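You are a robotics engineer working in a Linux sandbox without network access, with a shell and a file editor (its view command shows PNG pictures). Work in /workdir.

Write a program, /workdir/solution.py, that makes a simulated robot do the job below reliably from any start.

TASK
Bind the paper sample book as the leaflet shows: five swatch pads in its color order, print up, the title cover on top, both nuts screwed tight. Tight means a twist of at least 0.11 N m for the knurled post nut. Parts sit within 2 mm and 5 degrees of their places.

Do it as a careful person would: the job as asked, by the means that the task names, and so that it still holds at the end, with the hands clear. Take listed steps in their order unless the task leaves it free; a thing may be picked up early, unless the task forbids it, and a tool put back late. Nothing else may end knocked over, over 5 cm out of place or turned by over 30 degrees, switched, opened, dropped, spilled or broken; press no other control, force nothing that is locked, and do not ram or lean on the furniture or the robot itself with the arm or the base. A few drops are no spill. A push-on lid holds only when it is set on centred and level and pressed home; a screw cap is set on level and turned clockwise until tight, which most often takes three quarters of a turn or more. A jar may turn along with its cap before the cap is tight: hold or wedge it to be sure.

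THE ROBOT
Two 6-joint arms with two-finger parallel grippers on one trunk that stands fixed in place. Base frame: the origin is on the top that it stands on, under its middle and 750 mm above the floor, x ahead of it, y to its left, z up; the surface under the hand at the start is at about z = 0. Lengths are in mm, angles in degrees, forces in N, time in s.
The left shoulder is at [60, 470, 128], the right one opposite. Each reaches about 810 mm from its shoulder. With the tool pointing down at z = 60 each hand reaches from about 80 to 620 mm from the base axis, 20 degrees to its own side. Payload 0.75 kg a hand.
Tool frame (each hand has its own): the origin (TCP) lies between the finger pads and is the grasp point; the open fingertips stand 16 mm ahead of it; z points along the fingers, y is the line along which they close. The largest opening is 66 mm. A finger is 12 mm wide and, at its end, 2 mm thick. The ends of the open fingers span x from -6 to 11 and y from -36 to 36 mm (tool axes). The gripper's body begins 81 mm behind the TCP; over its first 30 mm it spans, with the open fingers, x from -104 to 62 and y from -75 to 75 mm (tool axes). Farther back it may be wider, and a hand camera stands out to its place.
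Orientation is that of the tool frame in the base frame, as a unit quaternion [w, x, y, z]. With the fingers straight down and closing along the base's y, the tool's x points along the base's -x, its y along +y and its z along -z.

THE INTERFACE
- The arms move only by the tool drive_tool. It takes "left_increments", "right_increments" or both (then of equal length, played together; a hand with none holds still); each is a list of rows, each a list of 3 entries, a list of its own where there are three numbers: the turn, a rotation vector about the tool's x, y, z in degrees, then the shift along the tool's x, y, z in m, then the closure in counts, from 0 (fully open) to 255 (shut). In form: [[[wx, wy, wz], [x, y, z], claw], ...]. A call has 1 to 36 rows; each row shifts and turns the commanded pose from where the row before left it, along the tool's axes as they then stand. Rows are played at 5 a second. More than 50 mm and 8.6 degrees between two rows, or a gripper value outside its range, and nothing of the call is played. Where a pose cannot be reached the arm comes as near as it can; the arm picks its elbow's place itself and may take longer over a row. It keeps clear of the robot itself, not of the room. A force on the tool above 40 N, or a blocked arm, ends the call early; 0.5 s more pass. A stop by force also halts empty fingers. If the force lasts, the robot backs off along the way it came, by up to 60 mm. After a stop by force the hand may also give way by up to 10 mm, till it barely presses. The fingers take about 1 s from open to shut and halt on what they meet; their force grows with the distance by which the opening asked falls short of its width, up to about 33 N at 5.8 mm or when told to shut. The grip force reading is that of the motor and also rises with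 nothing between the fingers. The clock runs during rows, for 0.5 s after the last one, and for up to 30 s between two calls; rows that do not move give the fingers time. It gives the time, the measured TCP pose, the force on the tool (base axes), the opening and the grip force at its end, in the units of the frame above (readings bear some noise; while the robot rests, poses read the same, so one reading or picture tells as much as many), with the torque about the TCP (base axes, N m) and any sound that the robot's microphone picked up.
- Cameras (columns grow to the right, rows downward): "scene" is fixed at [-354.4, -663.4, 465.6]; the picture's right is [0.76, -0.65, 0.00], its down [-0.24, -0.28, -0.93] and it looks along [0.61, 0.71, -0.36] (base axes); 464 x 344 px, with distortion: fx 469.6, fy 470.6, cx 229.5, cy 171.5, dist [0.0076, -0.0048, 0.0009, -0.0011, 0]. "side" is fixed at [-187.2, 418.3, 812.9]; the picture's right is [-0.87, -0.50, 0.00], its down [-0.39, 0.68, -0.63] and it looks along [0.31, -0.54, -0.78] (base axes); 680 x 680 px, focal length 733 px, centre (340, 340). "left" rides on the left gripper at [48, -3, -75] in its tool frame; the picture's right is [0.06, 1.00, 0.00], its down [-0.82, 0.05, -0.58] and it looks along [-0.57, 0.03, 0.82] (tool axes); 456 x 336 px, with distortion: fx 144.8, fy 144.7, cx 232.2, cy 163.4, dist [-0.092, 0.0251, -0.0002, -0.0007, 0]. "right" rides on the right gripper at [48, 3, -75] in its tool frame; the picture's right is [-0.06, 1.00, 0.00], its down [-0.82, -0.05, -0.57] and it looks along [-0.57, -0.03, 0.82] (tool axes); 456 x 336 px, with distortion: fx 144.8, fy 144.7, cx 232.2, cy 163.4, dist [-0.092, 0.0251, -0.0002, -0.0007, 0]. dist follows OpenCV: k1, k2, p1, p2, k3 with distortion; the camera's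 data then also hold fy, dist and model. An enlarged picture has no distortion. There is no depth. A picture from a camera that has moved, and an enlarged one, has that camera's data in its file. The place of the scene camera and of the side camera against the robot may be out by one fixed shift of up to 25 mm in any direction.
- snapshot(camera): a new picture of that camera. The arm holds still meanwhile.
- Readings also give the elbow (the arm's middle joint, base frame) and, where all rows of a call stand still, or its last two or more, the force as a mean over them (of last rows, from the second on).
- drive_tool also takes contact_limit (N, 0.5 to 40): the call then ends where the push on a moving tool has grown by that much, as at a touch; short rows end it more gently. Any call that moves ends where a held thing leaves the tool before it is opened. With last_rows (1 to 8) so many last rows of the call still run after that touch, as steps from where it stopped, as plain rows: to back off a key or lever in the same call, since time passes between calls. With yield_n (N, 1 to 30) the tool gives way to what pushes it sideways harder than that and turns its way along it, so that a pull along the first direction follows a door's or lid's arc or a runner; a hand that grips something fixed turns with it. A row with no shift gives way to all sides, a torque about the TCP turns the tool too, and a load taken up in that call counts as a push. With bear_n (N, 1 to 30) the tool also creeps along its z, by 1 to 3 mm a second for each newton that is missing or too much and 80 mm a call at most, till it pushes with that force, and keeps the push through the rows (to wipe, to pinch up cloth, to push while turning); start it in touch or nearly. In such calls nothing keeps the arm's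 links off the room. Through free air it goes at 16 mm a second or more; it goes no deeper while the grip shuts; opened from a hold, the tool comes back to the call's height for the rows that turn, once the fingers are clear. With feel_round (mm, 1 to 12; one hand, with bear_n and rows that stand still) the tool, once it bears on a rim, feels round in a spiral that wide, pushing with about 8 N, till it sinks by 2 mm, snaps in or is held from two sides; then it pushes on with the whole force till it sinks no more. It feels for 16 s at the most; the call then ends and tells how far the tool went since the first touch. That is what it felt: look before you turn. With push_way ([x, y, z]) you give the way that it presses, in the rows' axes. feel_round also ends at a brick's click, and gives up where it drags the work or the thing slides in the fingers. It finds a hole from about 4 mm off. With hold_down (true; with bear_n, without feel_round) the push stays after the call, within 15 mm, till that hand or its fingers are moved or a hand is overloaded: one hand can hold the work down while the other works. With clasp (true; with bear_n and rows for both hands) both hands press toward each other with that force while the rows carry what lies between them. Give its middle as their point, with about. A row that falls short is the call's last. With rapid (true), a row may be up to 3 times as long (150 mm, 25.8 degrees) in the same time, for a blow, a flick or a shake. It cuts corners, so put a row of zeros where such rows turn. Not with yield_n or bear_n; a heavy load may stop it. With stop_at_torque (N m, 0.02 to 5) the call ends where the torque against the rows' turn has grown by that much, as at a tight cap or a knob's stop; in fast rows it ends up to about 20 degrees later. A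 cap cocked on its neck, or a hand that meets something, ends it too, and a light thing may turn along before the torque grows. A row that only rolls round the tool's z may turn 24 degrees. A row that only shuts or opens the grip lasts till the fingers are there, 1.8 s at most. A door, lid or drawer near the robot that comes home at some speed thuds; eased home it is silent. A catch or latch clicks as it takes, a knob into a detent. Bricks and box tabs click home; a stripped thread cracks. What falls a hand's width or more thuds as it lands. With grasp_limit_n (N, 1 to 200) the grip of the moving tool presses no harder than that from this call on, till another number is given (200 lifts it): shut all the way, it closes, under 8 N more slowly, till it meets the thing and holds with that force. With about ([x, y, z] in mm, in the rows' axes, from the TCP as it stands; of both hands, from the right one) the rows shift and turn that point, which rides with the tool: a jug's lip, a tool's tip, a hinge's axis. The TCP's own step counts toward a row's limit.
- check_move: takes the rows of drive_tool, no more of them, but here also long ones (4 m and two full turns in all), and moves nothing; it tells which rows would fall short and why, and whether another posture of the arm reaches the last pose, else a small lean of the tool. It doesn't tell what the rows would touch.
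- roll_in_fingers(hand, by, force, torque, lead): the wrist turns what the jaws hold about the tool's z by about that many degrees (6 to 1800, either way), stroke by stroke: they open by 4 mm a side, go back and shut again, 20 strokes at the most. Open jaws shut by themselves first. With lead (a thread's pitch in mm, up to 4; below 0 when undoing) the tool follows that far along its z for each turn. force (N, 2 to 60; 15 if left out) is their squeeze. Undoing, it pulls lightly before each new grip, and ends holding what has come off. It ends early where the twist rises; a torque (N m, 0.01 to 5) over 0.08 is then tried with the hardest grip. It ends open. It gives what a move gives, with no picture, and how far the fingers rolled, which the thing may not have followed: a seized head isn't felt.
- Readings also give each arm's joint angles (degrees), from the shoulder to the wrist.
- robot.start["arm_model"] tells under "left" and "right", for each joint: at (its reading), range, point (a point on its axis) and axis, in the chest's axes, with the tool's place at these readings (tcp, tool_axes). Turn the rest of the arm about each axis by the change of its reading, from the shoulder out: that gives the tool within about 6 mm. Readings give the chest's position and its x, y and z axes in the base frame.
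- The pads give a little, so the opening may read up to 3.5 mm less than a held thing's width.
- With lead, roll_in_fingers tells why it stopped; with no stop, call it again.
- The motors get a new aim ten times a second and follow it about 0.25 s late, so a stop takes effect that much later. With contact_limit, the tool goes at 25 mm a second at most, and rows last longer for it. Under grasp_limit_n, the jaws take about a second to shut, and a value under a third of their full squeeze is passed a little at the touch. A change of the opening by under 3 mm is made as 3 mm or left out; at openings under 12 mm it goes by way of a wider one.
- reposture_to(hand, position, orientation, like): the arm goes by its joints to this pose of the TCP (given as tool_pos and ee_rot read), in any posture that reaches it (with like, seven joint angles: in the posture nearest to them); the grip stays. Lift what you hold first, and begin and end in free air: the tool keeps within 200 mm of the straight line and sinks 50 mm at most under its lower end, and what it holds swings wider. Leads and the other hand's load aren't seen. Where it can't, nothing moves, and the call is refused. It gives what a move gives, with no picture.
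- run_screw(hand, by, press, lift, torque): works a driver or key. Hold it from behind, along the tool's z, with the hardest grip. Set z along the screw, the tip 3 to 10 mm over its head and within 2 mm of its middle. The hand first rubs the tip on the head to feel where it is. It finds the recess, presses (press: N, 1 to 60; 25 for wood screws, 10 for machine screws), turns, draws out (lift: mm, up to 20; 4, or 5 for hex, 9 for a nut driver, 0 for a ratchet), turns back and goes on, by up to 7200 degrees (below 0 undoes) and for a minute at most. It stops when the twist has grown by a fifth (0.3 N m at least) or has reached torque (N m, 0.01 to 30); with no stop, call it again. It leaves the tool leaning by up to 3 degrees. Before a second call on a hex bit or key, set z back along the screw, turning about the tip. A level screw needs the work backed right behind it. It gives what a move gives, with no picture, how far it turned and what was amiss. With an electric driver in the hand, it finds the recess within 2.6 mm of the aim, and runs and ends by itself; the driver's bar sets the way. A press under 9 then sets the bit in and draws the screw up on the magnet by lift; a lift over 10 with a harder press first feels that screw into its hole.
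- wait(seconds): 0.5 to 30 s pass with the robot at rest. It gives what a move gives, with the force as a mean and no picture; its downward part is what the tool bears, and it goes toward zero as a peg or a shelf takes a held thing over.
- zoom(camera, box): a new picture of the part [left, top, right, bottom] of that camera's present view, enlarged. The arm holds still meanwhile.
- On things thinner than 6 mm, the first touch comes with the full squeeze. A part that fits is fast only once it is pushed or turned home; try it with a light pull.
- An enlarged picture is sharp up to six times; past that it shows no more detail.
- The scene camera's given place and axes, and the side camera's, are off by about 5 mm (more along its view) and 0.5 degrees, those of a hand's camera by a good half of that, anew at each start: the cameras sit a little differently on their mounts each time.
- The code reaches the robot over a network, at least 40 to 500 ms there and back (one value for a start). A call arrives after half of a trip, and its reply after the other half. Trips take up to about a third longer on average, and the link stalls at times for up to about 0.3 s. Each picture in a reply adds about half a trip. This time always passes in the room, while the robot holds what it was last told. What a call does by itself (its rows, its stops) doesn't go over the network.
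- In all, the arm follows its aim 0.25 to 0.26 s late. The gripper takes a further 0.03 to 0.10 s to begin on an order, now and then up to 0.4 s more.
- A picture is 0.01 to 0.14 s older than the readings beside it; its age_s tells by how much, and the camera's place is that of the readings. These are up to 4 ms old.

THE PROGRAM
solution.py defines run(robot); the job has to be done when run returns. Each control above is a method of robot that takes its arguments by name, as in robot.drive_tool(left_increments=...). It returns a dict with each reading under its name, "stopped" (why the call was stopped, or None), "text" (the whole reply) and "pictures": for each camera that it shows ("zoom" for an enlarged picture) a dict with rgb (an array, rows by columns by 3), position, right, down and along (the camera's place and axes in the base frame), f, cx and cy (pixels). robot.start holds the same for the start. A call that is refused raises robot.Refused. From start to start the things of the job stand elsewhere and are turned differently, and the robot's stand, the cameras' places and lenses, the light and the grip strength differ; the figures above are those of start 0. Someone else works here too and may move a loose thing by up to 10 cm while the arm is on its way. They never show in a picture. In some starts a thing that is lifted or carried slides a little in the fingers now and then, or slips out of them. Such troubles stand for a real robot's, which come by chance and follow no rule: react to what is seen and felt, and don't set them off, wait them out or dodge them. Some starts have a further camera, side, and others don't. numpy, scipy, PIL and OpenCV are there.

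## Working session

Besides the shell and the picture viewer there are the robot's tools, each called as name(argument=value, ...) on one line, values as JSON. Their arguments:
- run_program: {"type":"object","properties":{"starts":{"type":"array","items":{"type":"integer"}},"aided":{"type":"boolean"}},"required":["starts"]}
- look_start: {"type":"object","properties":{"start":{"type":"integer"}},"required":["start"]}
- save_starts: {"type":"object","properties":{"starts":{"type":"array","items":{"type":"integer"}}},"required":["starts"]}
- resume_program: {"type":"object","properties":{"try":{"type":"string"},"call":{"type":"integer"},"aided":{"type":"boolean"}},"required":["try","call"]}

Start 0 reads:
clock: 0.0
left_tool_pos: [335.8, 113.7, 219.2]
left_ee_rot: [-0.005, 0.001, 1.0, 0.007]
left_wrist_force: [0.2, 0.8, 0.3]
left_moment: [-0.01, 0.0, 0.02]
left_gripper_width: 66.0
left_grip_force: 0.1
left_joint angles: [52.2, 19.3, 0.0, 65.5, 0.0, 96.2, 52.1]
left_elbow: [155.0, 347.1, 391.9]
right_tool_pos: [365.0, -204.8, 220.4]
right_ee_rot: [-0.004, -0.001, 1.0, -0.004]
right_wrist_force: [-0.1, 1.0, -1.1]
right_moment: [0.02, -0.02, 0.02]
right_gripper_width: 66.0
right_grip_force: 0.0
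right_joint angles: [41.1, 9.2, 0.0, 79.8, 0.0, 91.7, 40.9]
right_elbow: [140.0, -399.8, 414.8]
chest position: [0.1, -0.3, 127.9]
chest axes: [[1.0, -0.0002, 0.0], [0.0002, 1.0, 0.0], [0.0, 0.0, 1.0]]
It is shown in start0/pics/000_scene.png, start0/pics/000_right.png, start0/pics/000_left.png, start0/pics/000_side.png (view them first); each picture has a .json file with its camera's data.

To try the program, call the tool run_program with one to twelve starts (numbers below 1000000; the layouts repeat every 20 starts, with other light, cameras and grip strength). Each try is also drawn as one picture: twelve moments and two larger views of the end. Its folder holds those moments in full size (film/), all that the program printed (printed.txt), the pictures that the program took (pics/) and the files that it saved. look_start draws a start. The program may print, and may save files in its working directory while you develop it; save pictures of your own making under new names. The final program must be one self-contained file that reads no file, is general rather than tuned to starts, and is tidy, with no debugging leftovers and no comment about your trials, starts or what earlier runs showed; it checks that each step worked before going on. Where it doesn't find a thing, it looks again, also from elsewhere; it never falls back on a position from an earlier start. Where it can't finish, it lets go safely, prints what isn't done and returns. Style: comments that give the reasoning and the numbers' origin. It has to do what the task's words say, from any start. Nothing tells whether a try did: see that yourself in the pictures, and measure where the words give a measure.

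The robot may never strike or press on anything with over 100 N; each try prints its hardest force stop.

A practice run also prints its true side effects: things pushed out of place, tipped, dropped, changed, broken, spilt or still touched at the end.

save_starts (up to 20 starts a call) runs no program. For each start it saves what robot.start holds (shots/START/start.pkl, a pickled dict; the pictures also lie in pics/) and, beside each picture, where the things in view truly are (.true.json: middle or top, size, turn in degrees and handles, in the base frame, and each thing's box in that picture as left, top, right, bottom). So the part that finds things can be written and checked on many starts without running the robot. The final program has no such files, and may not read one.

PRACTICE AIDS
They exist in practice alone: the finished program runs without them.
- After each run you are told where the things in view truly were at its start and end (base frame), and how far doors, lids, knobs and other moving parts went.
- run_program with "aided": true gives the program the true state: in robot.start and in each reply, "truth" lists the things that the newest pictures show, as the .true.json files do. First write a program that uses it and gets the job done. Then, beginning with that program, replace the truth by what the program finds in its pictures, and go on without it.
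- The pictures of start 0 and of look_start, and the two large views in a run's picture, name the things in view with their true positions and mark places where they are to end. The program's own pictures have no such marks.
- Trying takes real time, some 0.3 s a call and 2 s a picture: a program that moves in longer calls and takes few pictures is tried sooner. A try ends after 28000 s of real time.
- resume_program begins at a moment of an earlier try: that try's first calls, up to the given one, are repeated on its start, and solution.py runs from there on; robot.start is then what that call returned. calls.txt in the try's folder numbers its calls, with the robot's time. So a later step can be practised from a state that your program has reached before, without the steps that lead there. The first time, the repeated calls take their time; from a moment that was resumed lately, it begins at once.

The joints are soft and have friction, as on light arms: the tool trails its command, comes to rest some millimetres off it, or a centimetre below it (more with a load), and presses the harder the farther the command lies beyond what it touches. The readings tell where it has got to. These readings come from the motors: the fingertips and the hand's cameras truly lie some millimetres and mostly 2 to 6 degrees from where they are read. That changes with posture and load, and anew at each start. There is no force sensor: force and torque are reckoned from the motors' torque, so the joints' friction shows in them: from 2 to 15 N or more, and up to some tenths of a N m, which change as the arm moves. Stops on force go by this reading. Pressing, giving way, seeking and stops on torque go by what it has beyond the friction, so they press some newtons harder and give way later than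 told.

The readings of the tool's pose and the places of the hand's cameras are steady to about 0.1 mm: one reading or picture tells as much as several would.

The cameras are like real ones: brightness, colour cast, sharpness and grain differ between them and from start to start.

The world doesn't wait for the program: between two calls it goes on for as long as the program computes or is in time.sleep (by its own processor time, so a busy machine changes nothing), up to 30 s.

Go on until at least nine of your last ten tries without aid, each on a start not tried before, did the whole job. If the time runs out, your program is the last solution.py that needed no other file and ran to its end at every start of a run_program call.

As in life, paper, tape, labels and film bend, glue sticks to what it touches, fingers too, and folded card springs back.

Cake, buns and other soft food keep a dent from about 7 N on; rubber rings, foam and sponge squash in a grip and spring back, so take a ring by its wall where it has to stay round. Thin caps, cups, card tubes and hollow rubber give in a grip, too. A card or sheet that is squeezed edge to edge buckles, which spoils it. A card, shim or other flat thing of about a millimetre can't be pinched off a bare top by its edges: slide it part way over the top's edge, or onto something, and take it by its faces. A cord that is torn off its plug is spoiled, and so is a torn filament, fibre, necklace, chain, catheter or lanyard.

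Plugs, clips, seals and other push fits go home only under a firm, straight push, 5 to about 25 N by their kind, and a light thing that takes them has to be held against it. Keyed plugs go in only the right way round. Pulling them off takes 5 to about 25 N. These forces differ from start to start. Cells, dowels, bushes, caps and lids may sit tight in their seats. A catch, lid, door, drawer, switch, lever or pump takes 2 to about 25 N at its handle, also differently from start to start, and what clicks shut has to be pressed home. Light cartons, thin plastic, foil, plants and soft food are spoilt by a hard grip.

```bash
cd /workdir; ls -laR . | head -50; for f in start0/pics/*.json; do echo $f; cat $f; echo; done; nproc; free -g; python3 -V
```

```text
.:
total 16
drwxr-xr-x  4 agent agent 4096 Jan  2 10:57 .
drwxr-xr-x 22 root  root  4096 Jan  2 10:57 ..
drwxr-xr-x  2 agent agent 4096 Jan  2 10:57 pics
drwxr-xr-x  3 agent agent 4096 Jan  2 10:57 start0

./pics:
total 8
drwxr-xr-x 2 agent agent 4096 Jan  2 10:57 .
drwxr-xr-x 4 agent agent 4096 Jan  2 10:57 ..

./start0:
total 12
drwxr-xr-x 3 agent agent 4096 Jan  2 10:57 .
drwxr-xr-x 4 agent agent 4096 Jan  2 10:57 ..
drwxr-xr-x 2 agent agent 4096 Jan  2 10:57 pics

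./start0/pics:
total 1280
drwxr-xr-x 2 agent agent   4096 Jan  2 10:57 .
drwxr-xr-x 3 agent agent   4096 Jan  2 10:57 ..
-rw-r--r-- 1 agent agent    272 Jan  1  1970 000_left.json
-rw-r--r-- 1 agent agent 197252 Jan  1  1970 000_left.png
-rw-r--r-- 1 agent agent    276 Jan  1  1970 000_right.json
-rw-r--r-- 1 agent agent 232004 Jan  1  1970 000_right.png
-rw-r--r-- 1 agent agent    275 Jan  1  1970 000_scene.json
-rw-r--r-- 1 agent agent 239719 Jan  1  1970 000_scene.png
-rw-r--r-- 1 agent agent    196 Jan  1  1970 000_side.json
-rw-r--r-- 1 agent agent 609065 Jan  1  1970 000_side.png
start0/pics/000_left.json
{"position": [288.6, 110.3, 294.5], "right": [-0.0582, 0.9982, 0.0122], "down": [0.8232, 0.041, 0.5663], "along": [0.5648, 0.0429, -0.824], "f": 144.8, "cx": 232.2, "cy": 163.4, "fy": 144.7, "dist": [-0.092, 0.0251, -0.0002, -0.0007, 0], "model": "radial", "age_s": 0.021}
start0/pics/000_right.json
{"position": [318.2, -201.3, 294.4], "right": [0.0584, 0.9982, -0.0105], "down": [0.8212, -0.0421, 0.569], "along": [0.5675, -0.0418, -0.8222], "f": 144.8, "cx": 232.2, "cy": 163.4, "fy": 144.7, "dist": [-0.092, 0.0251, -0.0002, -0.0007, 0], "model": "radial", "age_s": 0.041}
start0/pics/000_scene.json
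{"position": [-354.4, -663.4, 465.6], "right": [0.7591, -0.6509, 0.0], "down": [-0.2366, -0.276, -0.9316], "along": [0.6064, 0.7072, -0.3635], "f": 469.6, "cx": 229.5, "cy": 171.5, "fy": 470.6, "dist": [0.0076, -0.0048, 0.0009, -0.0011, 0], "model": "radial", "age_s": 0.044}
start0/pics/000_side.json
{"position": [-187.2, 418.3, 812.9], "right": [-0.8687, -0.4953, 0.0], "down": [-0.3862, 0.6773, -0.6263], "along": [0.3102, -0.544, -0.7796], "f": 733.1, "cx": 340.0, "cy": 340.0, "age_s": 0.025}
2
               total        used        free      shared  buff/cache   available
Mem:               3           0           3           0           0           3
Swap:              0           0           0
Python 3.13.15
```

View /workdir/start0/pics/000_scene.png

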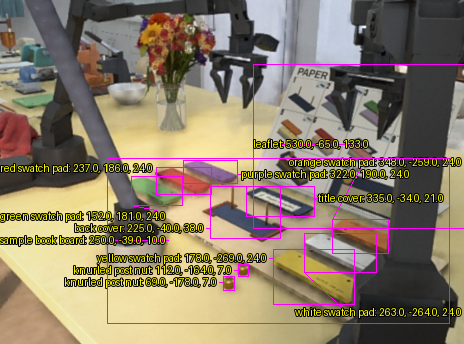

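View /workdir/start0/pics/000_side.png

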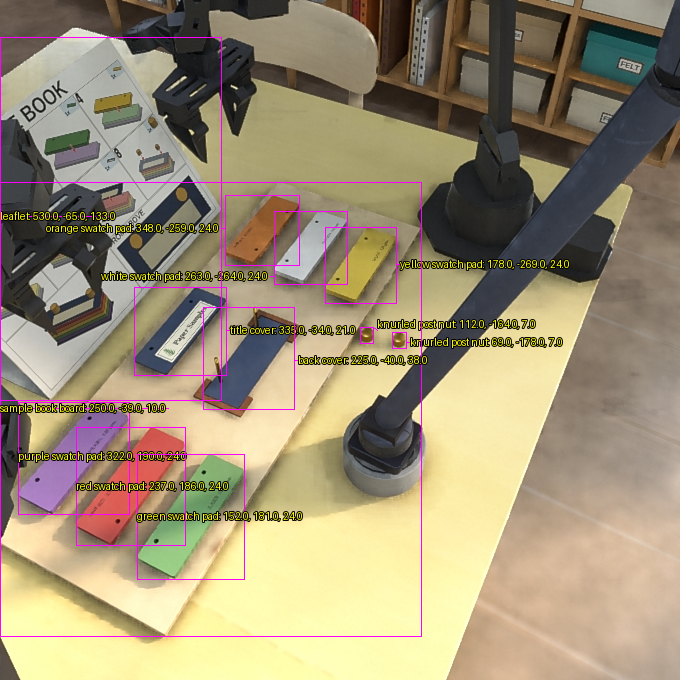

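View /workdir/start0/pics/000_left.png

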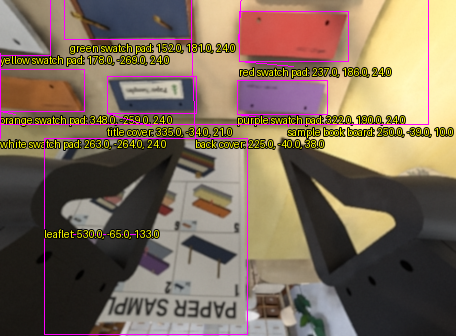

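View /workdir/start0/pics/000_right.png

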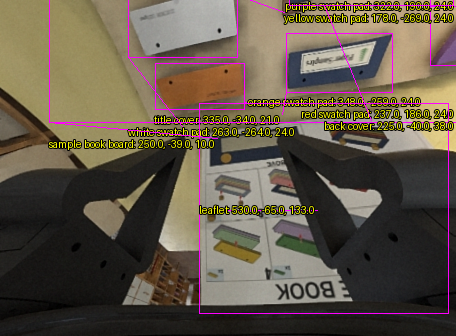

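save_starts(starts=[0,1,2,3,4,5,6,7,8,9,10,11,12,13,14,15,16,17,18,19])

```text
shots/0: start.pkl, pics/000_scene.true.json, pics/000_right.true.json, pics/000_left.true.json, pics/000_side.true.json
shots/1: start.pkl, pics/000_scene.true.json, pics/000_right.true.json, pics/000_left.true.json, pics/000_side.true.json
shots/2: start.pkl, pics/000_scene.true.json, pics/000_right.true.json, pics/000_left.true.json, pics/000_side.true.json
shots/3: start.pkl, pics/000_scene.true.json, pics/000_right.true.json, pics/000_left.true.json, pics/000_side.true.json
shots/4: start.pkl, pics/000_scene.true.json, pics/000_right.true.json, pics/000_left.true.json, pics/000_side.true.json
shots/5: start.pkl, pics/000_scene.true.json, pics/000_right.true.json, pics/000_left.true.json, pics/000_side.true.json
shots/6: start.pkl, pics/000_scene.true.json, pics/000_right.true.json, pics/000_left.true.json, pics/000_side.true.json
shots/7: start.pkl, pics/000_scene.true.json, pics/000_right.true.json, pics/000_left.true.json, pics/000_side.true.json
shots/8: start.pkl, pics/000_scene.true.json, pics/000_right.true.json, pics/000_left.true.json, pics/000_side.true.json
shots/9: start.pkl, pics/000_scene.true.json, pics/000_right.true.json, pics/000_left.true.json, pics/000_side.true.json
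shots/10: start.pkl, pics/000_scene.true.json, pics/000_right.true.json, pics/000_left.true.json, pics/000_side.true.json
shots/11: start.pkl, pics/000_scene.true.json, pics/000_right.true.json, pics/000_left.true.json, pics/000_side.true.json
shots/12: start.pkl, pics/000_scene.true.json, pics/000_right.true.json, pics/000_left.true.json, pics/000_side.true.json
shots/13: start.pkl, pics/000_scene.true.json, pics/000_right.true.json, pics/000_left.true.json, pics/000_side.true.json
shots/14: start.pkl, pics/000_scene.true.json, pics/000_right.true.json, pics/000_left.true.json, pics/000_side.true.json
shots/15: start.pkl, pics/000_scene.true.json, pics/000_right.true.json, pics/000_left.true.json, pics/000_side.true.json
shots/16: start.pkl, pics/000_scene.true.json, pics/000_right.true.json, pics/000_left.true.json, pics/000_side.true.json
shots/17: start.pkl, pics/000_scene.true.json, pics/000_right.true.json, pics/000_left.true.json, pics/000_side.true.json
shots/18: start.pkl, pics/000_scene.true.json, pics/000_right.true.json, pics/000_left.true.json, pics/000_side.true.json
shots/19: start.pkl, pics/000_scene.true.json, pics/000_right.true.json, pics/000_left.true.json, pics/000_side.true.json
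```

```bash
cd /workdir; ls shots/0 shots/0/pics; cat shots/0/pics/000_side.true.json; echo; python3 -c "
import pickle
d=pickle.load(open('shots/0/start.pkl','rb'))
for k,v in d.items():
    if k=='pictures':
        for c,p in v.items():
            print(c,{a:(b.shape if a=='rgb' else b) for a,b in p.items()})
    else: print(k,':',v)
"
```

```text
shots/0:
pics
start.pkl

shots/0/pics:
000_left.json
000_left.png
000_left.true.json
000_right.json
000_right.png
000_right.true.json
000_scene.json
000_scene.png
000_scene.true.json
000_side.json
000_side.png
000_side.true.json
{"time_s": 0.0, "things": [{"name": "purple swatch pad", "centre": [322.0, 190.0, 24.0], "size": [146.0, 50.0, 8.0], "yaw": -87.0, "tilt": 0, "foot_top_z": [20.0, 28.0], "box": [18, 402, 129, 514]}, {"name": "green swatch pad", "centre": [152.0, 181.0, 24.0], "size": [146.0, 50.0, 8.0], "yaw": -87.0, "tilt": 0, "foot_top_z": [20.0, 28.0], "box": [137, 454, 244, 579]}, {"name": "yellow swatch pad", "centre": [178.0, -269.0, 24.0], "size": [146.0, 50.0, 8.0], "yaw": -87.0, "tilt": 0, "foot_top_z": [20.0, 28.0], "box": [325, 227, 396, 303]}, {"name": "orange swatch pad", "centre": [348.0, -259.0, 24.0], "size": [146.0, 50.0, 8.0], "yaw": 93.0, "tilt": 0, "foot_top_z": [20.0, 28.0], "box": [225, 195, 299, 265]}, {"name": "red swatch pad", "centre": [237.0, 186.0, 24.0], "size": [146.0, 50.0, 8.0], "yaw": 93.0, "tilt": 0, "foot_top_z": [20.0, 28.0], "box": [76, 427, 185, 545]}, {"name": "title cover", "centre": [335.0, -34.0, 21.0], "size": [150.0, 54.0, 3.0], "yaw": -87.0, "tilt": 0, "foot_top_z": [20.0, 23.0], "box": [134, 287, 226, 375]}, {"name": "knurled post nut", "centre": [69.0, -178.0, 7.0], "size": [18.0, 18.0, 14.0], "yaw": 37.0, "tilt": 0, "foot_top_z": [0.0, 14.0], "box": [392, 332, 406, 348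]}, {"name": "knurled post nut", "centre": [112.0, -164.0, 7.0], "size": [18.0, 18.0, 14.0], "yaw": -123.0, "tilt": 0, "foot_top_z": [0.0, 14.0], "box": [360, 327, 373, 343]}, {"name": "white swatch pad", "centre": [263.0, -264.0, 24.0], "size": [146.0, 50.0, 8.0], "yaw": -87.0, "tilt": 0, "foot_top_z": [20.0, 28.0], "box": [274, 211, 347, 284]}, {"name": "leaflet", "centre": [530.0, -65.0, 133.0], "size": [420.0, 193.0, 265.0], "yaw": -86.0, "tilt": 0, "foot_top_z": [0.0, 265.0], "box": [0, 37, 221, 400]}, {"name": "sample book board", "centre": [250.0, -39.0, 10.0], "size": [700.0, 260.0, 20.0], "yaw": -87.0, "tilt": 0, "foot_top_z": [0.0, 20.0], "box": [0, 182, 421, 636]}, {"name": "back cover", "centre": [225.0, -40.0, 38.0], "size": [150.0, 54.0, 54.0], "yaw": -87.0, "tilt": 0, "foot_top_z": [12.0, 65.0], "box": [203, 307, 294, 409]}]}
stopped : None
text : clock: 0.0
left_tool_pos: [335.8, 113.7, 219.2]
left_ee_rot: [-0.005, 0.001, 1.0, 0.007]
left_wrist_force: [0.2, 0.8, 0.3]
left_moment: [-0.01, 0.0, 0.02]
left_gripper_width: 66.0
left_grip_force: 0.1
left_joint angles: [52.2, 19.3, 0.0, 65.5, 0.0, 96.2, 52.1]
left_elbow: [155.0, 347.1, 391.9]
right_tool_pos: [365.0, -204.8, 220.4]
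right_ee_rot: [-0.004, -0.001, 1.0, -0.004]
right_wrist_force: [-0.1, 1.0, -1.1]
right_moment: [0.02, -0.02, 0.02]
right_gripper_width: 66.0
right_grip_force: 0.0
right_joint angles: [41.1, 9.2, 0.0, 79.8, 0.0, 91.7, 40.9]
right_elbow: [140.0, -399.8, 414.8]
chest position: [0.1, -0.3, 127.9]
chest axes: [[1.0, -0.0002, 0.0], [0.0002, 1.0, 0.0], [0.0, 0.0, 1.0]]
clock : 0.0
left_tool_pos : [335.8, 113.7, 219.2]
left_ee_rot : [-0.005, 0.001, 1.0, 0.007]
left_wrist_force : [0.2, 0.8, 0.3]
left_moment : [-0.01, 0.0, 0.02]
left_gripper_width : 66.0
left_grip_force : 0.1
left_joint angles : [52.2, 19.3, 0.0, 65.5, 0.0, 96.2, 52.1]
left_elbow : [155.0, 347.1, 391.9]
right_tool_pos : [365.0, -204.8, 220.4]
right_ee_rot : [-0.004, -0.001, 1.0, -0.004]
right_wrist_force : [-0.1, 1.0, -1.1]
right_moment : [0.02, -0.02, 0.02]
right_gripper_width : 66.0
right_grip_force : 0.0
right_joint angles : [41.1, 9.2, 0.0, 79.8, 0.0, 91.7, 40.9]
right_elbow : [140.0, -399.8, 414.8]
chest position : [0.1, -0.3, 127.9]
chest axes : [[1.0, -0.0002, 0.0], [0.0002, 1.0, 0.0], [0.0, 0.0, 1.0]]
scene {'position': array([-354.4, -663.4,  465.6]), 'right': array([ 0.7591, -0.6509,  0.    ]), 'down': array([-0.2366, -0.276 , -0.9316]), 'along': array([ 0.6064,  0.7072, -0.3635]), 'f': 469.6, 'cx': 229.5, 'cy': 171.5, 'fy': 470.6, 'dist': array([ 0.0076, -0.0048,  0.0009, -0.0011,  0.    ]), 'model': 'radial', 'age_s': 0.044, 'rgb': (344, 464, 3)}
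right {'position': array([ 318.2, -201.3,  294.4]), 'right': array([ 0.0584,  0.9982, -0.0105]), 'down': array([ 0.8212, -0.0421,  0.569 ]), 'along': array([ 0.5675, -0.0418, -0.8222]), 'f': 144.8, 'cx': 232.2, 'cy': 163.4, 'fy': 144.7, 'dist': array([-0.092 ,  0.0251, -0.0002, -0.0007,  0.    ]), 'model': 'radial', 'age_s': 0.041, 'rgb': (336, 456, 3)}
left {'position': array([288.6, 110.3, 294.5]), 'right': array([-0.0582,  0.9982,  0.0122]), 'down': array([0.8232, 0.041 , 0.5663]), 'along': array([ 0.5648,  0.0429, -0.824 ]), 'f': 144.8, 'cx': 232.2, 'cy': 163.4, 'fy': 144.7, 'dist': array([-0.092 ,  0.0251, -0.0002, -0.0007,  0.    ]), 'model': 'radial', 'age_s': 0.021, 'rgb': (336, 456, 3)}
side {'position': array([-187.2,  418.3,  812.9]), 'right': array([-0.8687, -0.4953,  0.    ]), 'down': array([-0.3862,  0.6773, -0.6263]), 'along': array([ 0.3102, -0.544 , -0.7796]), 'f': 733.1, 'cx': 340.0, 'cy': 340.0, 'age_s': 0.025, 'rgb': (680, 680, 3)}
arm_model : {'left': {'at': [52.24, 19.27, 0.0, 65.51, 0.04, 96.22, 52.12], 'range': [[-175.0, 175.0], [-104.0, 70.0], [0.0, 0.0], [2.0, 178.0], [-175.0, 175.0], [-105.0, 126.0], [-175.0, 175.0]], 'point': [[60.0, 470.0, -48.0], [60.0, 470.0, 0.0], [60.0, 470.0, 0.0], [155.0, 347.3, 263.6], [277.0, 189.8, 281.8], [338.0, 111.1, 290.9], [336.8, 112.5, 186.2]], 'axis': [[0.0, 0.0, -1.0], [0.7906, 0.6123, 0.0], [0.0, 0.0, 0.0], [0.7906, 0.6123, 0.0], [-0.6098, 0.7873, -0.0911], [0.7907, 0.6123, -0.0006], [0.0111, -0.0133, 0.9999]], 'slides': [False, False, False, False, False, False, False], 'tcp': [335.8, 113.7, 91.2], 'tool_axes': [[-0.9999, 0.0013, 0.0103], [0.0014, 0.9999, 0.0133], [-0.0103, 0.0133, -0.9999]]}, 'right': {'at': [41.06, 9.17, 0.0, 79.8, -0.05, 91.68, 40.94], 'range': [[-175.0, 175.0], [-104.0, 70.0], [0.0, 0.0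], [2.0, 178.0], [-175.0, 175.0], [-105.0, 126.0], [-175.0, 175.0]], 'point': [[60.0, -470.0, -48.0], [60.0, -470.0, 0.0], [60.0, -470.0, 0.0], [140.4, -400.0, 286.7], [291.1, -268.6, 290.3], [366.5, -203.0, 292.1], [365.7, -203.8, 187.3]], 'axis': [[0.0, 0.0, 1.0], [-0.6569, 0.754, 0.0], [0.0, 0.0, 0.0], [-0.6569, 0.754, 0.0], [0.7539, 0.6568, 0.0179], [-0.6569, 0.754, -0.0008], [-0.0081, -0.0082, -0.9999]], 'slides': [False, False, False, False, False, False, False], 'tcp': [365.0, -204.6, 92.4], 'tool_axes': [[-1.0, -0.0014, 0.0073], [-0.0014, 1.0, -0.0082], [-0.0073, -0.0082, -0.9999]]}}
```

```bash
cd /workdir; cat > /workdir/summ.py <<'E'
import json,glob,pickle
for s in range(20):
    d=pickle.load(open(f'shots/{s}/start.pkl','rb'))
    th={}
    for f in glob.glob(f'shots/{s}/pics/*.true.json'):
        for t in json.load(open(f))['things']:
            th[(t['name'],tuple(t['centre']))]=t
    print('==',s,list(d['pictures']),d['left_tool_pos'],d['right_tool_pos'],d['chest position'], d['arm_model']['left']['point'][0], d['pictures']['scene']['position'],d['pictures']['side']['position'])
    print('   '+'; '.join(f"{k[0].replace(' swatch pad','').replace('knurled post ','').replace('sample book ','')} {[int(c) for c in k[1]]} {int(t['yaw'])}" for k,t in sorted(th.items())))
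    print('   sizes',sorted(set(tuple(t['size']) for t in th.values())))
E
python3 summ.py
```

```text
== 0 ['scene', 'right', 'left', 'side'] [335.8, 113.7, 219.2] [365.0, -204.8, 220.4] [0.1, -0.3, 127.9] [60.0, 470.0, -48.0] [-354.4 -663.4  465.6] [-187.2  418.3  812.9]
   back cover [225, -40, 38] -87; green [152, 181, 24] -87; nut [69, -178, 7] 37; nut [112, -164, 7] -123; leaflet [530, -65, 133] -86; orange [348, -259, 24] 93; purple [322, 190, 24] -87; red [237, 186, 24] 93; board [250, -39, 10] -87; title cover [335, -34, 21] -87; white [263, -264, 24] -87; yellow [178, -269, 24] -87
   sizes [(18.0, 18.0, 14.0), (146.0, 50.0, 8.0), (150.0, 54.0, 3.0), (150.0, 54.0, 54.0), (420.0, 193.0, 265.0), (700.0, 260.0, 20.0)]
== 1 ['scene', 'right', 'left', 'side'] [391.1, 290.3, 220.7] [289.5, -17.7, 218.7] [-0.0, -0.1, 127.9] [60.0, 470.0, -48.0] [-418.4  499.7  360.1] [840.2 243.  658.7]
   back cover [275, 10, 38] -87; glass jar [547, 665, 79] -90; green [202, 231, 24] -87; nut [138, 66, 7] 7; nut [187, 7, 19] 41; leaflet [606, 36, 133] -79; orange [398, -209, 24] 93; purple [372, 240, 24] -87; red [287, 236, 24] 93; board [300, 11, 10] -87; tied bouquet [563, 672, 221] -90; title cover [385, 16, 21] -87; white [313, -214, 24] -87; yellow [228, -219, 24] -87
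   sizes [(18.0, 18.0, 14.0), (97.0, 95.0, 158.0), (146.0, 50.0, 8.0), (150.0, 54.0, 3.0), (150.0, 54.0, 54.0), (383.0, 288.0, 432.0), (420.0, 193.0, 265.0), (700.0, 260.0, 20.0)]
== 2 ['scene', 'right', 'left', 'side'] [285.4, 210.2, 280.3] [347.7, -66.0, 219.2] [-0.1, 0.1, 128.0] [60.0, 470.0, -48.0] [-364.2 -924.9  619.7] [-185.2  415.   794.7]
   back cover [275, 10, 38] -87; green [202, 231, 24] -87; nut [134, -68, 7] 114; nut [146, -15, 7] -21; leaflet [585, -26, 133] -83; orange [398, -209, 24] 93; purple [372, 241, 24] -87; red [287, 236, 24] 93; board [300, 11, 10] -87; title cover [385, 16, 21] -87; white [313, -214, 24] -87; yellow [228, -219, 24] -87
   sizes [(18.0, 18.0, 14.0), (146.0, 50.0, 8.0), (150.0, 54.0, 3.0), (150.0, 54.0, 54.0), (420.0, 193.0, 265.0), (700.0, 260.0, 20.0)]
== 3 ['scene', 'right', 'left', 'side'] [314.7, 276.6, 278.4] [286.8, -42.0, 218.5] [0.1, -0.2, 128.2] [60.0, 470.0, -48.0] [-346.2  545.3  494.2] [795.2 253.4 653. ]
   back cover [225, 10, 38] -87; green [152, 231, 24] -87; nut [99, -87, 7] 170; nut [137, 15, 19] 62; leaflet [545, 53, 133] -81; orange [348, -209, 24] 93; purple [322, 240, 24] -87; red [237, 236, 24] 93; board [250, 11, 10] -87; tied bouquet [513, 672, 221] -90; title cover [335, 16, 21] -87; white [263, -214, 24] -87; yellow [178, -219, 24] -87
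   sizes [(18.0, 18.0, 14.0), (146.0, 50.0, 8.0), (150.0, 54.0, 3.0), (150.0, 54.0, 54.0), (383.0, 288.0, 432.0), (420.0, 193.0, 265.0), (700.0, 260.0, 20.0)]
== 4 ['scene', 'right', 'left', 'side'] [343.4, 239.1, 221.1] [346.5, -70.6, 219.6] [-0.0, -0.0, 128.1] [60.0, 470.0, -48.0] [ 129.4 -798.   361. ] [-60.4 490.8 814.5]
   back cover [275, 10, 38] -87; green [202, 231, 24] -87; nut [159, -105, 7] -148; nut [186, -57, 19] -168; leaflet [572, -8, 133] -88; orange [398, -209, 24] 93; purple [372, 240, 24] -87; red [287, 236, 24] 93; board [300, 11, 10] -87; title cover [385, 16, 21] -87; white [313, -214, 24] -87; yellow [228, -219, 24] -87
   sizes [(18.0, 18.0, 14.0), (146.0, 50.0, 8.0), (150.0, 54.0, 3.0), (150.0, 54.0, 54.0), (420.0, 193.0, 265.0), (700.0, 260.0, 20.0)]
== 5 ['scene', 'right', 'left', 'side'] [336.5, 112.4, 240.8] [316.8, -158.4, 221.4] [-0.0, -0.2, 128.2] [60.0, 470.0, -48.0] [354.8 713.2 494.5] [-388.9 -520.6  670.9]
   back cover [225, -40, 38] -87; green [152, 181, 24] -87; nut [58, -139, 7] 139; nut [133, -164, 19] -37; leaflet [518, 11, 133] -90; orange [348, -259, 24] 93; purple [322, 190, 24] -87; red [237, 186, 24] 93; board [250, -39, 10] -87; title cover [335, -34, 21] -87; white [263, -264, 24] -87; yellow [178, -269, 24] -87
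   sizes [(18.0, 18.0, 14.0), (146.0, 50.0, 8.0), (150.0, 54.0, 3.0), (150.0, 54.0, 54.0), (420.0, 193.0, 265.0), (700.0, 260.0, 20.0)]
== 6 ['scene', 'right', 'left', 'side'] [342.3, 92.9, 251.1] [354.8, -221.3, 221.1] [-0.1, 0.0, 128.1] [60.0, 470.0, -48.0] [ 172.2 -843.1  349.5] [-156.  -432.6  833.8]
   back cover [225, -40, 38] -87; green [152, 181, 24] -87; nut [103, -80, 7] -18; nut [109, -140, 9] -102; leaflet [538, 66, 133] -86; orange [348, -259, 24] 93; purple [322, 190, 24] -87; red [237, 186, 24] 93; board [250, -39, 10] -87; title cover [335, -34, 21] -87; white [263, -264, 24] -87; yellow [178, -269, 24] -87
   sizes [(18.0, 18.0, 14.0), (146.0, 50.0, 8.0), (150.0, 54.0, 3.0), (150.0, 54.0, 54.0), (420.0, 193.0, 265.0), (700.0, 260.0, 20.0)]
== 7 ['scene', 'right', 'left', 'side'] [337.5, 108.5, 245.5] [332.9, -120.3, 219.8] [0.1, -0.2, 128.1] [60.0, 470.0, -48.0] [-275.2  589.6  328.5] [-549.1  505.7  867.3]
   back cover [275, -40, 38] -87; green [202, 181, 24] -87; nut [140, -57, 7] -12; nut [185, -80, 19] -72; leaflet [585, -95, 133] -82; orange [398, -259, 24] 93; purple [372, 191, 24] -87; red [287, 186, 24] 93; board [300, -39, 10] -87; title cover [385, -34, 21] -87; white [313, -264, 24] -87; yellow [228, -269, 24] -87
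   sizes [(18.0, 18.0, 14.0), (146.0, 50.0, 8.0), (150.0, 54.0, 3.0), (150.0, 54.0, 54.0), (420.0, 193.0, 265.0), (700.0, 260.0, 20.0)]
== 8 ['scene', 'right', 'left', 'side'] [338.6, 246.0, 275.9] [348.6, -64.6, 219.0] [-0.1, -0.0, 128.0] [60.0, 470.0, -48.0] [-347.6  554.   495.6] [888.5 551.5 974.4]
   back cover [275, 10, 38] -87; green [202, 231, 24] -87; nut [110, -98, 7] -148; nut [135, -31, 7] -180; leaflet [595, -52, 133] -85; orange [398, -209, 24] 93; purple [372, 240, 24] -87; red [287, 236, 24] 93; board [300, 11, 10] -87; title cover [385, 16, 21] -87; white [313, -214, 24] -87; yellow [228, -219, 24] -87
   sizes [(18.0, 18.0, 14.0), (146.0, 50.0, 8.0), (150.0, 54.0, 3.0), (150.0, 54.0, 54.0), (420.0, 193.0, 265.0), (700.0, 260.0, 20.0)]
== 9 ['scene', 'right', 'left', 'side'] [296.3, 195.3, 282.3] [335.5, -112.8, 219.8] [0.0, -0.1, 128.1] [60.0, 470.0, -48.0] [-354.3  623.7  408.2] [-378.6 -972.5 1305.9]
   back cover [275, 10, 38] -87; green [202, 231, 24] -87; nut [134, -82, 7] -8; nut [174, 1, 19] 177; leaflet [565, 89, 133] -89; orange [398, -209, 24] 93; purple [372, 240, 24] -87; red [287, 236, 24] 93; board [300, 11, 10] -87; title cover [385, 16, 21] -87; white [313, -214, 24] -87; yellow [228, -219, 24] -87
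   sizes [(18.0, 18.0, 14.0), (146.0, 50.0, 8.0), (150.0, 54.0, 3.0), (150.0, 54.0, 54.0), (420.0, 193.0, 265.0), (700.0, 260.0, 20.0)]
== 10 ['scene', 'right', 'left', 'side'] [319.7, 152.6, 220.8] [326.5, -137.2, 220.4] [-0.1, -0.0, 127.9] [60.0, 470.0, -48.0] [  74.7 -818.4  419.3] [ 837.8 -231.2  621.8]
   back cover [225, -40, 38] -87; green [152, 181, 24] -87; nut [140, -153, 19] -176; nut [156, -83, 19] 144; leaflet [529, -131, 133] -88; orange [348, -259, 24] 93; purple [322, 190, 24] -87; red [237, 186, 24] 93; board [250, -39, 10] -87; title cover [335, -34, 21] -87; white [263, -264, 24] -87; yellow [178, -269, 24] -87
   sizes [(18.0, 18.0, 14.0), (146.0, 50.0, 8.0), (150.0, 54.0, 3.0), (150.0, 54.0, 54.0), (420.0, 193.0, 265.0), (700.0, 260.0, 20.0)]
== 11 ['scene', 'right', 'left', 'side'] [369.5, 195.7, 220.9] [317.4, -158.1, 242.4] [-0.0, 0.1, 128.1] [60.0, 470.0, -48.0] [-235.8  638.4  440.5] [ 794.6 -107.   699.7]
   back cover [225, -40, 38] -87; green [152, 181, 24] -87; nut [85, -100, 7] -51; nut [139, -20, 19] -104; leaflet [520, -94, 133] -91; orange [348, -259, 24] 93; purple [322, 190, 24] -87; red [237, 186, 24] 93; board [250, -39, 10] -87; tied bouquet [513, 622, 221] -90; title cover [335, -34, 21] -87; white [263, -264, 24] -87; yellow [178, -269, 24] -87
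   sizes [(18.0, 18.0, 14.0), (146.0, 50.0, 8.0), (150.0, 54.0, 3.0), (150.0, 54.0, 54.0), (383.0, 288.0, 432.0), (420.0, 193.0, 265.0), (700.0, 260.0, 20.0)]
== 12 ['scene', 'right', 'left', 'side'] [294.9, 197.6, 296.0] [347.4, -67.5, 219.2] [-0.0, 0.2, 128.0] [60.0, 470.0, -48.0] [-355.7  541.9  459.3] [863.5  28.1 682.4]
   back cover [275, 10, 38] -87; green [202, 231, 24] -87; nut [155, -41, 9] 92; nut [171, 22, 19] -84; leaflet [577, 38, 133] -83; orange [398, -209, 24] 93; purple [372, 240, 24] -87; red [287, 236, 24] 93; board [300, 11, 10] -87; title cover [385, 16, 21] -87; white [313, -214, 24] -87; yellow [228, -219, 24] -87
   sizes [(18.0, 18.0, 14.0), (146.0, 50.0, 8.0), (150.0, 54.0, 3.0), (150.0, 54.0, 54.0), (420.0, 193.0, 265.0), (700.0, 260.0, 20.0)]
== 13 ['scene', 'right', 'left', 'side'] [329.4, 130.2, 220.7] [332.2, -122.6, 220.1] [0.1, 0.0, 128.0] [60.0, 470.0, -48.0] [ 80.9 758.1 352.8] [-231.5 -692.5 1058.4]
   back cover [275, -40, 38] -87; green [202, 181, 24] -87; nut [110, -163, 7] 77; nut [178, -42, 19] -49; leaflet [577, -6, 133] -89; orange [398, -259, 24] 93; purple [372, 190, 24] -87; red [287, 186, 24] 93; board [300, -39, 10] -87; title cover [385, -34, 21] -87; white [313, -264, 24] -87; yellow [228, -269, 24] -87
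   sizes [(18.0, 18.0, 14.0), (146.0, 50.0, 8.0), (150.0, 54.0, 3.0), (150.0, 54.0, 54.0), (420.0, 193.0, 265.0), (700.0, 260.0, 20.0)]
== 14 ['scene', 'right', 'left', 'side'] [298.5, 191.2, 285.6] [338.7, -102.6, 219.9] [-0.0, 0.0, 128.2] [60.0, 470.0, -48.0] [-331.5 -578.5  451.8] [-160.9  415.9  821.2]
   back cover [275, 10, 38] -87; green [202, 231, 24] -87; nut [148, -96, 7] -20; nut [189, -100, 19] -2; leaflet [582, 42, 133] -90; orange [398, -209, 24] 93; purple [372, 240, 24] -87; red [287, 236, 24] 93; board [300, 11, 10] -87; title cover [385, 16, 21] -87; white [313, -214, 24] -87; yellow [228, -219, 24] -87
   sizes [(18.0, 18.0, 14.0), (146.0, 50.0, 8.0), (150.0, 54.0, 3.0), (150.0, 54.0, 54.0), (420.0, 193.0, 265.0), (700.0, 260.0, 20.0)]
== 15 ['scene', 'right', 'left', 'side'] [334.8, 115.0, 219.9] [325.5, -139.2, 220.2] [0.1, -0.1, 128.0] [60.0, 470.0, -48.0] [-593.  -828.2  596.3] [440.5 907.2 812.7]
   back cover [225, -40, 38] -87; green [152, 181, 24] -87; nut [89, -40, 7] -19; nut [108, -162, 7] 45; leaflet [553, -56, 133] -96; orange [348, -259, 24] 93; purple [322, 190, 24] -87; red [237, 186, 24] 93; board [250, -39, 10] -87; title cover [335, -34, 21] -87; white [263, -264, 24] -87; yellow [178, -269, 24] -87
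   sizes [(18.0, 18.0, 14.0), (146.0, 50.0, 8.0), (150.0, 54.0, 3.0), (150.0, 54.0, 54.0), (420.0, 193.0, 265.0), (700.0, 260.0, 20.0)]
== 16 ['scene', 'right', 'left', 'side'] [333.0, 120.8, 241.5] [337.6, -107.1, 219.7] [0.0, -0.1, 128.0] [60.0, 470.0, -48.0] [ 620.4 -712.   337.7] [-372.1  894.3 1370.7]
   back cover [225, -40, 38] -87; green [152, 181, 24] -87; nut [86, -61, 7] -136; nut [112, -157, 9] 100; leaflet [532, 89, 133] -87; orange [348, -259, 24] 93; purple [322, 191, 24] -87; red [237, 186, 24] 93; board [250, -39, 10] -87; title cover [335, -34, 21] -87; white [263, -264, 24] -87; yellow [178, -269, 24] -87
   sizes [(18.0, 18.0, 14.0), (146.0, 50.0, 8.0), (150.0, 54.0, 3.0), (150.0, 54.0, 54.0), (420.0, 193.0, 265.0), (700.0, 260.0, 20.0)]
== 17 ['scene', 'right', 'left', 'side'] [343.2, 87.9, 219.5] [296.2, -195.9, 292.8] [0.0, 0.1, 127.8] [60.0, 470.0, -48.0] [ 543.3 -732.9  404.4] [-382.4 -547.8  589.9]
   back cover [225, -40, 38] -87; green [152, 181, 24] -87; nut [57, -136, 7] -169; nut [97, -175, 7] 81; leaflet [528, -107, 133] -91; orange [348, -259, 24] 93; purple [322, 190, 24] -87; red [237, 186, 24] 93; board [250, -39, 10] -87; title cover [335, -34, 21] -87; white [263, -264, 24] -87; yellow [178, -269, 24] -87
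   sizes [(18.0, 18.0, 14.0), (146.0, 50.0, 8.0), (150.0, 54.0, 3.0), (150.0, 54.0, 54.0), (420.0, 193.0, 265.0), (700.0, 260.0, 20.0)]
== 18 ['scene', 'right', 'left', 'side'] [337.2, 111.0, 245.1] [328.1, -133.2, 221.1] [-0.1, -0.1, 127.8] [60.0, 470.0, -48.0] [ 543.4 -714.6  446.2] [-240.1  514.3  608.7]
   back cover [225, -40, 38] -87; green [152, 181, 24] -87; nut [85, -65, 7] 96; nut [148, -156, 19] 141; leaflet [542, -71, 133] -85; orange [348, -259, 24] 93; purple [322, 190, 24] -87; red [237, 186, 24] 93; board [250, -39, 10] -87; title cover [335, -34, 21] -87; white [263, -264, 24] -87; yellow [178, -269, 24] -87
   sizes [(18.0, 18.0, 14.0), (146.0, 50.0, 8.0), (150.0, 54.0, 3.0), (150.0, 54.0, 54.0), (420.0, 193.0, 265.0), (700.0, 260.0, 20.0)]
== 19 ['scene', 'right', 'left', 'side'] [333.5, 119.0, 220.6] [315.2, -163.2, 251.5] [-0.0, 0.1, 127.9] [60.0, 470.0, -48.0] [-282.1  619.8  401.7] [-456.5  534.7 1002.2]
   back cover [275, -40, 38] -87; green [202, 181, 24] -87; nut [120, -132, 7] 148; nut [170, 6, 19] 87; leaflet [575, -105, 133] -83; orange [398, -259, 24] 93; purple [372, 190, 24] -87; red [287, 186, 24] 93; board [300, -39, 10] -87; title cover [385, -34, 21] -87; white [313, -264, 24] -87; yellow [228, -269, 24] -87
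   sizes [(18.0, 18.0, 14.0), (146.0, 50.0, 8.0), (150.0, 54.0, 3.0), (150.0, 54.0, 54.0), (420.0, 193.0, 265.0), (700.0, 260.0, 20.0)]
```

```bash
cd /workdir; mkdir -p v; python3 -c "
from PIL import Image
for cam,w,h,n in (('side',500,500,4),('scene',464,344,4)):
  for part,rng in enumerate((range(0,12),range(12,20))):
    ims=[Image.open(f'shots/{s}/pics/000_{cam}.png').resize((w,h),Image.LANCZOS) for s in rng]
    M=Image.new('RGB',(w*n,h*((len(ims)+n-1)//n)))
    for i,im in enumerate(ims): M.paste(im,(w*(i%n),h*(i//n)))
    M.save(f'v/m_{cam}{part}.jpg',quality=90)
"
```

```text
(no output)
```

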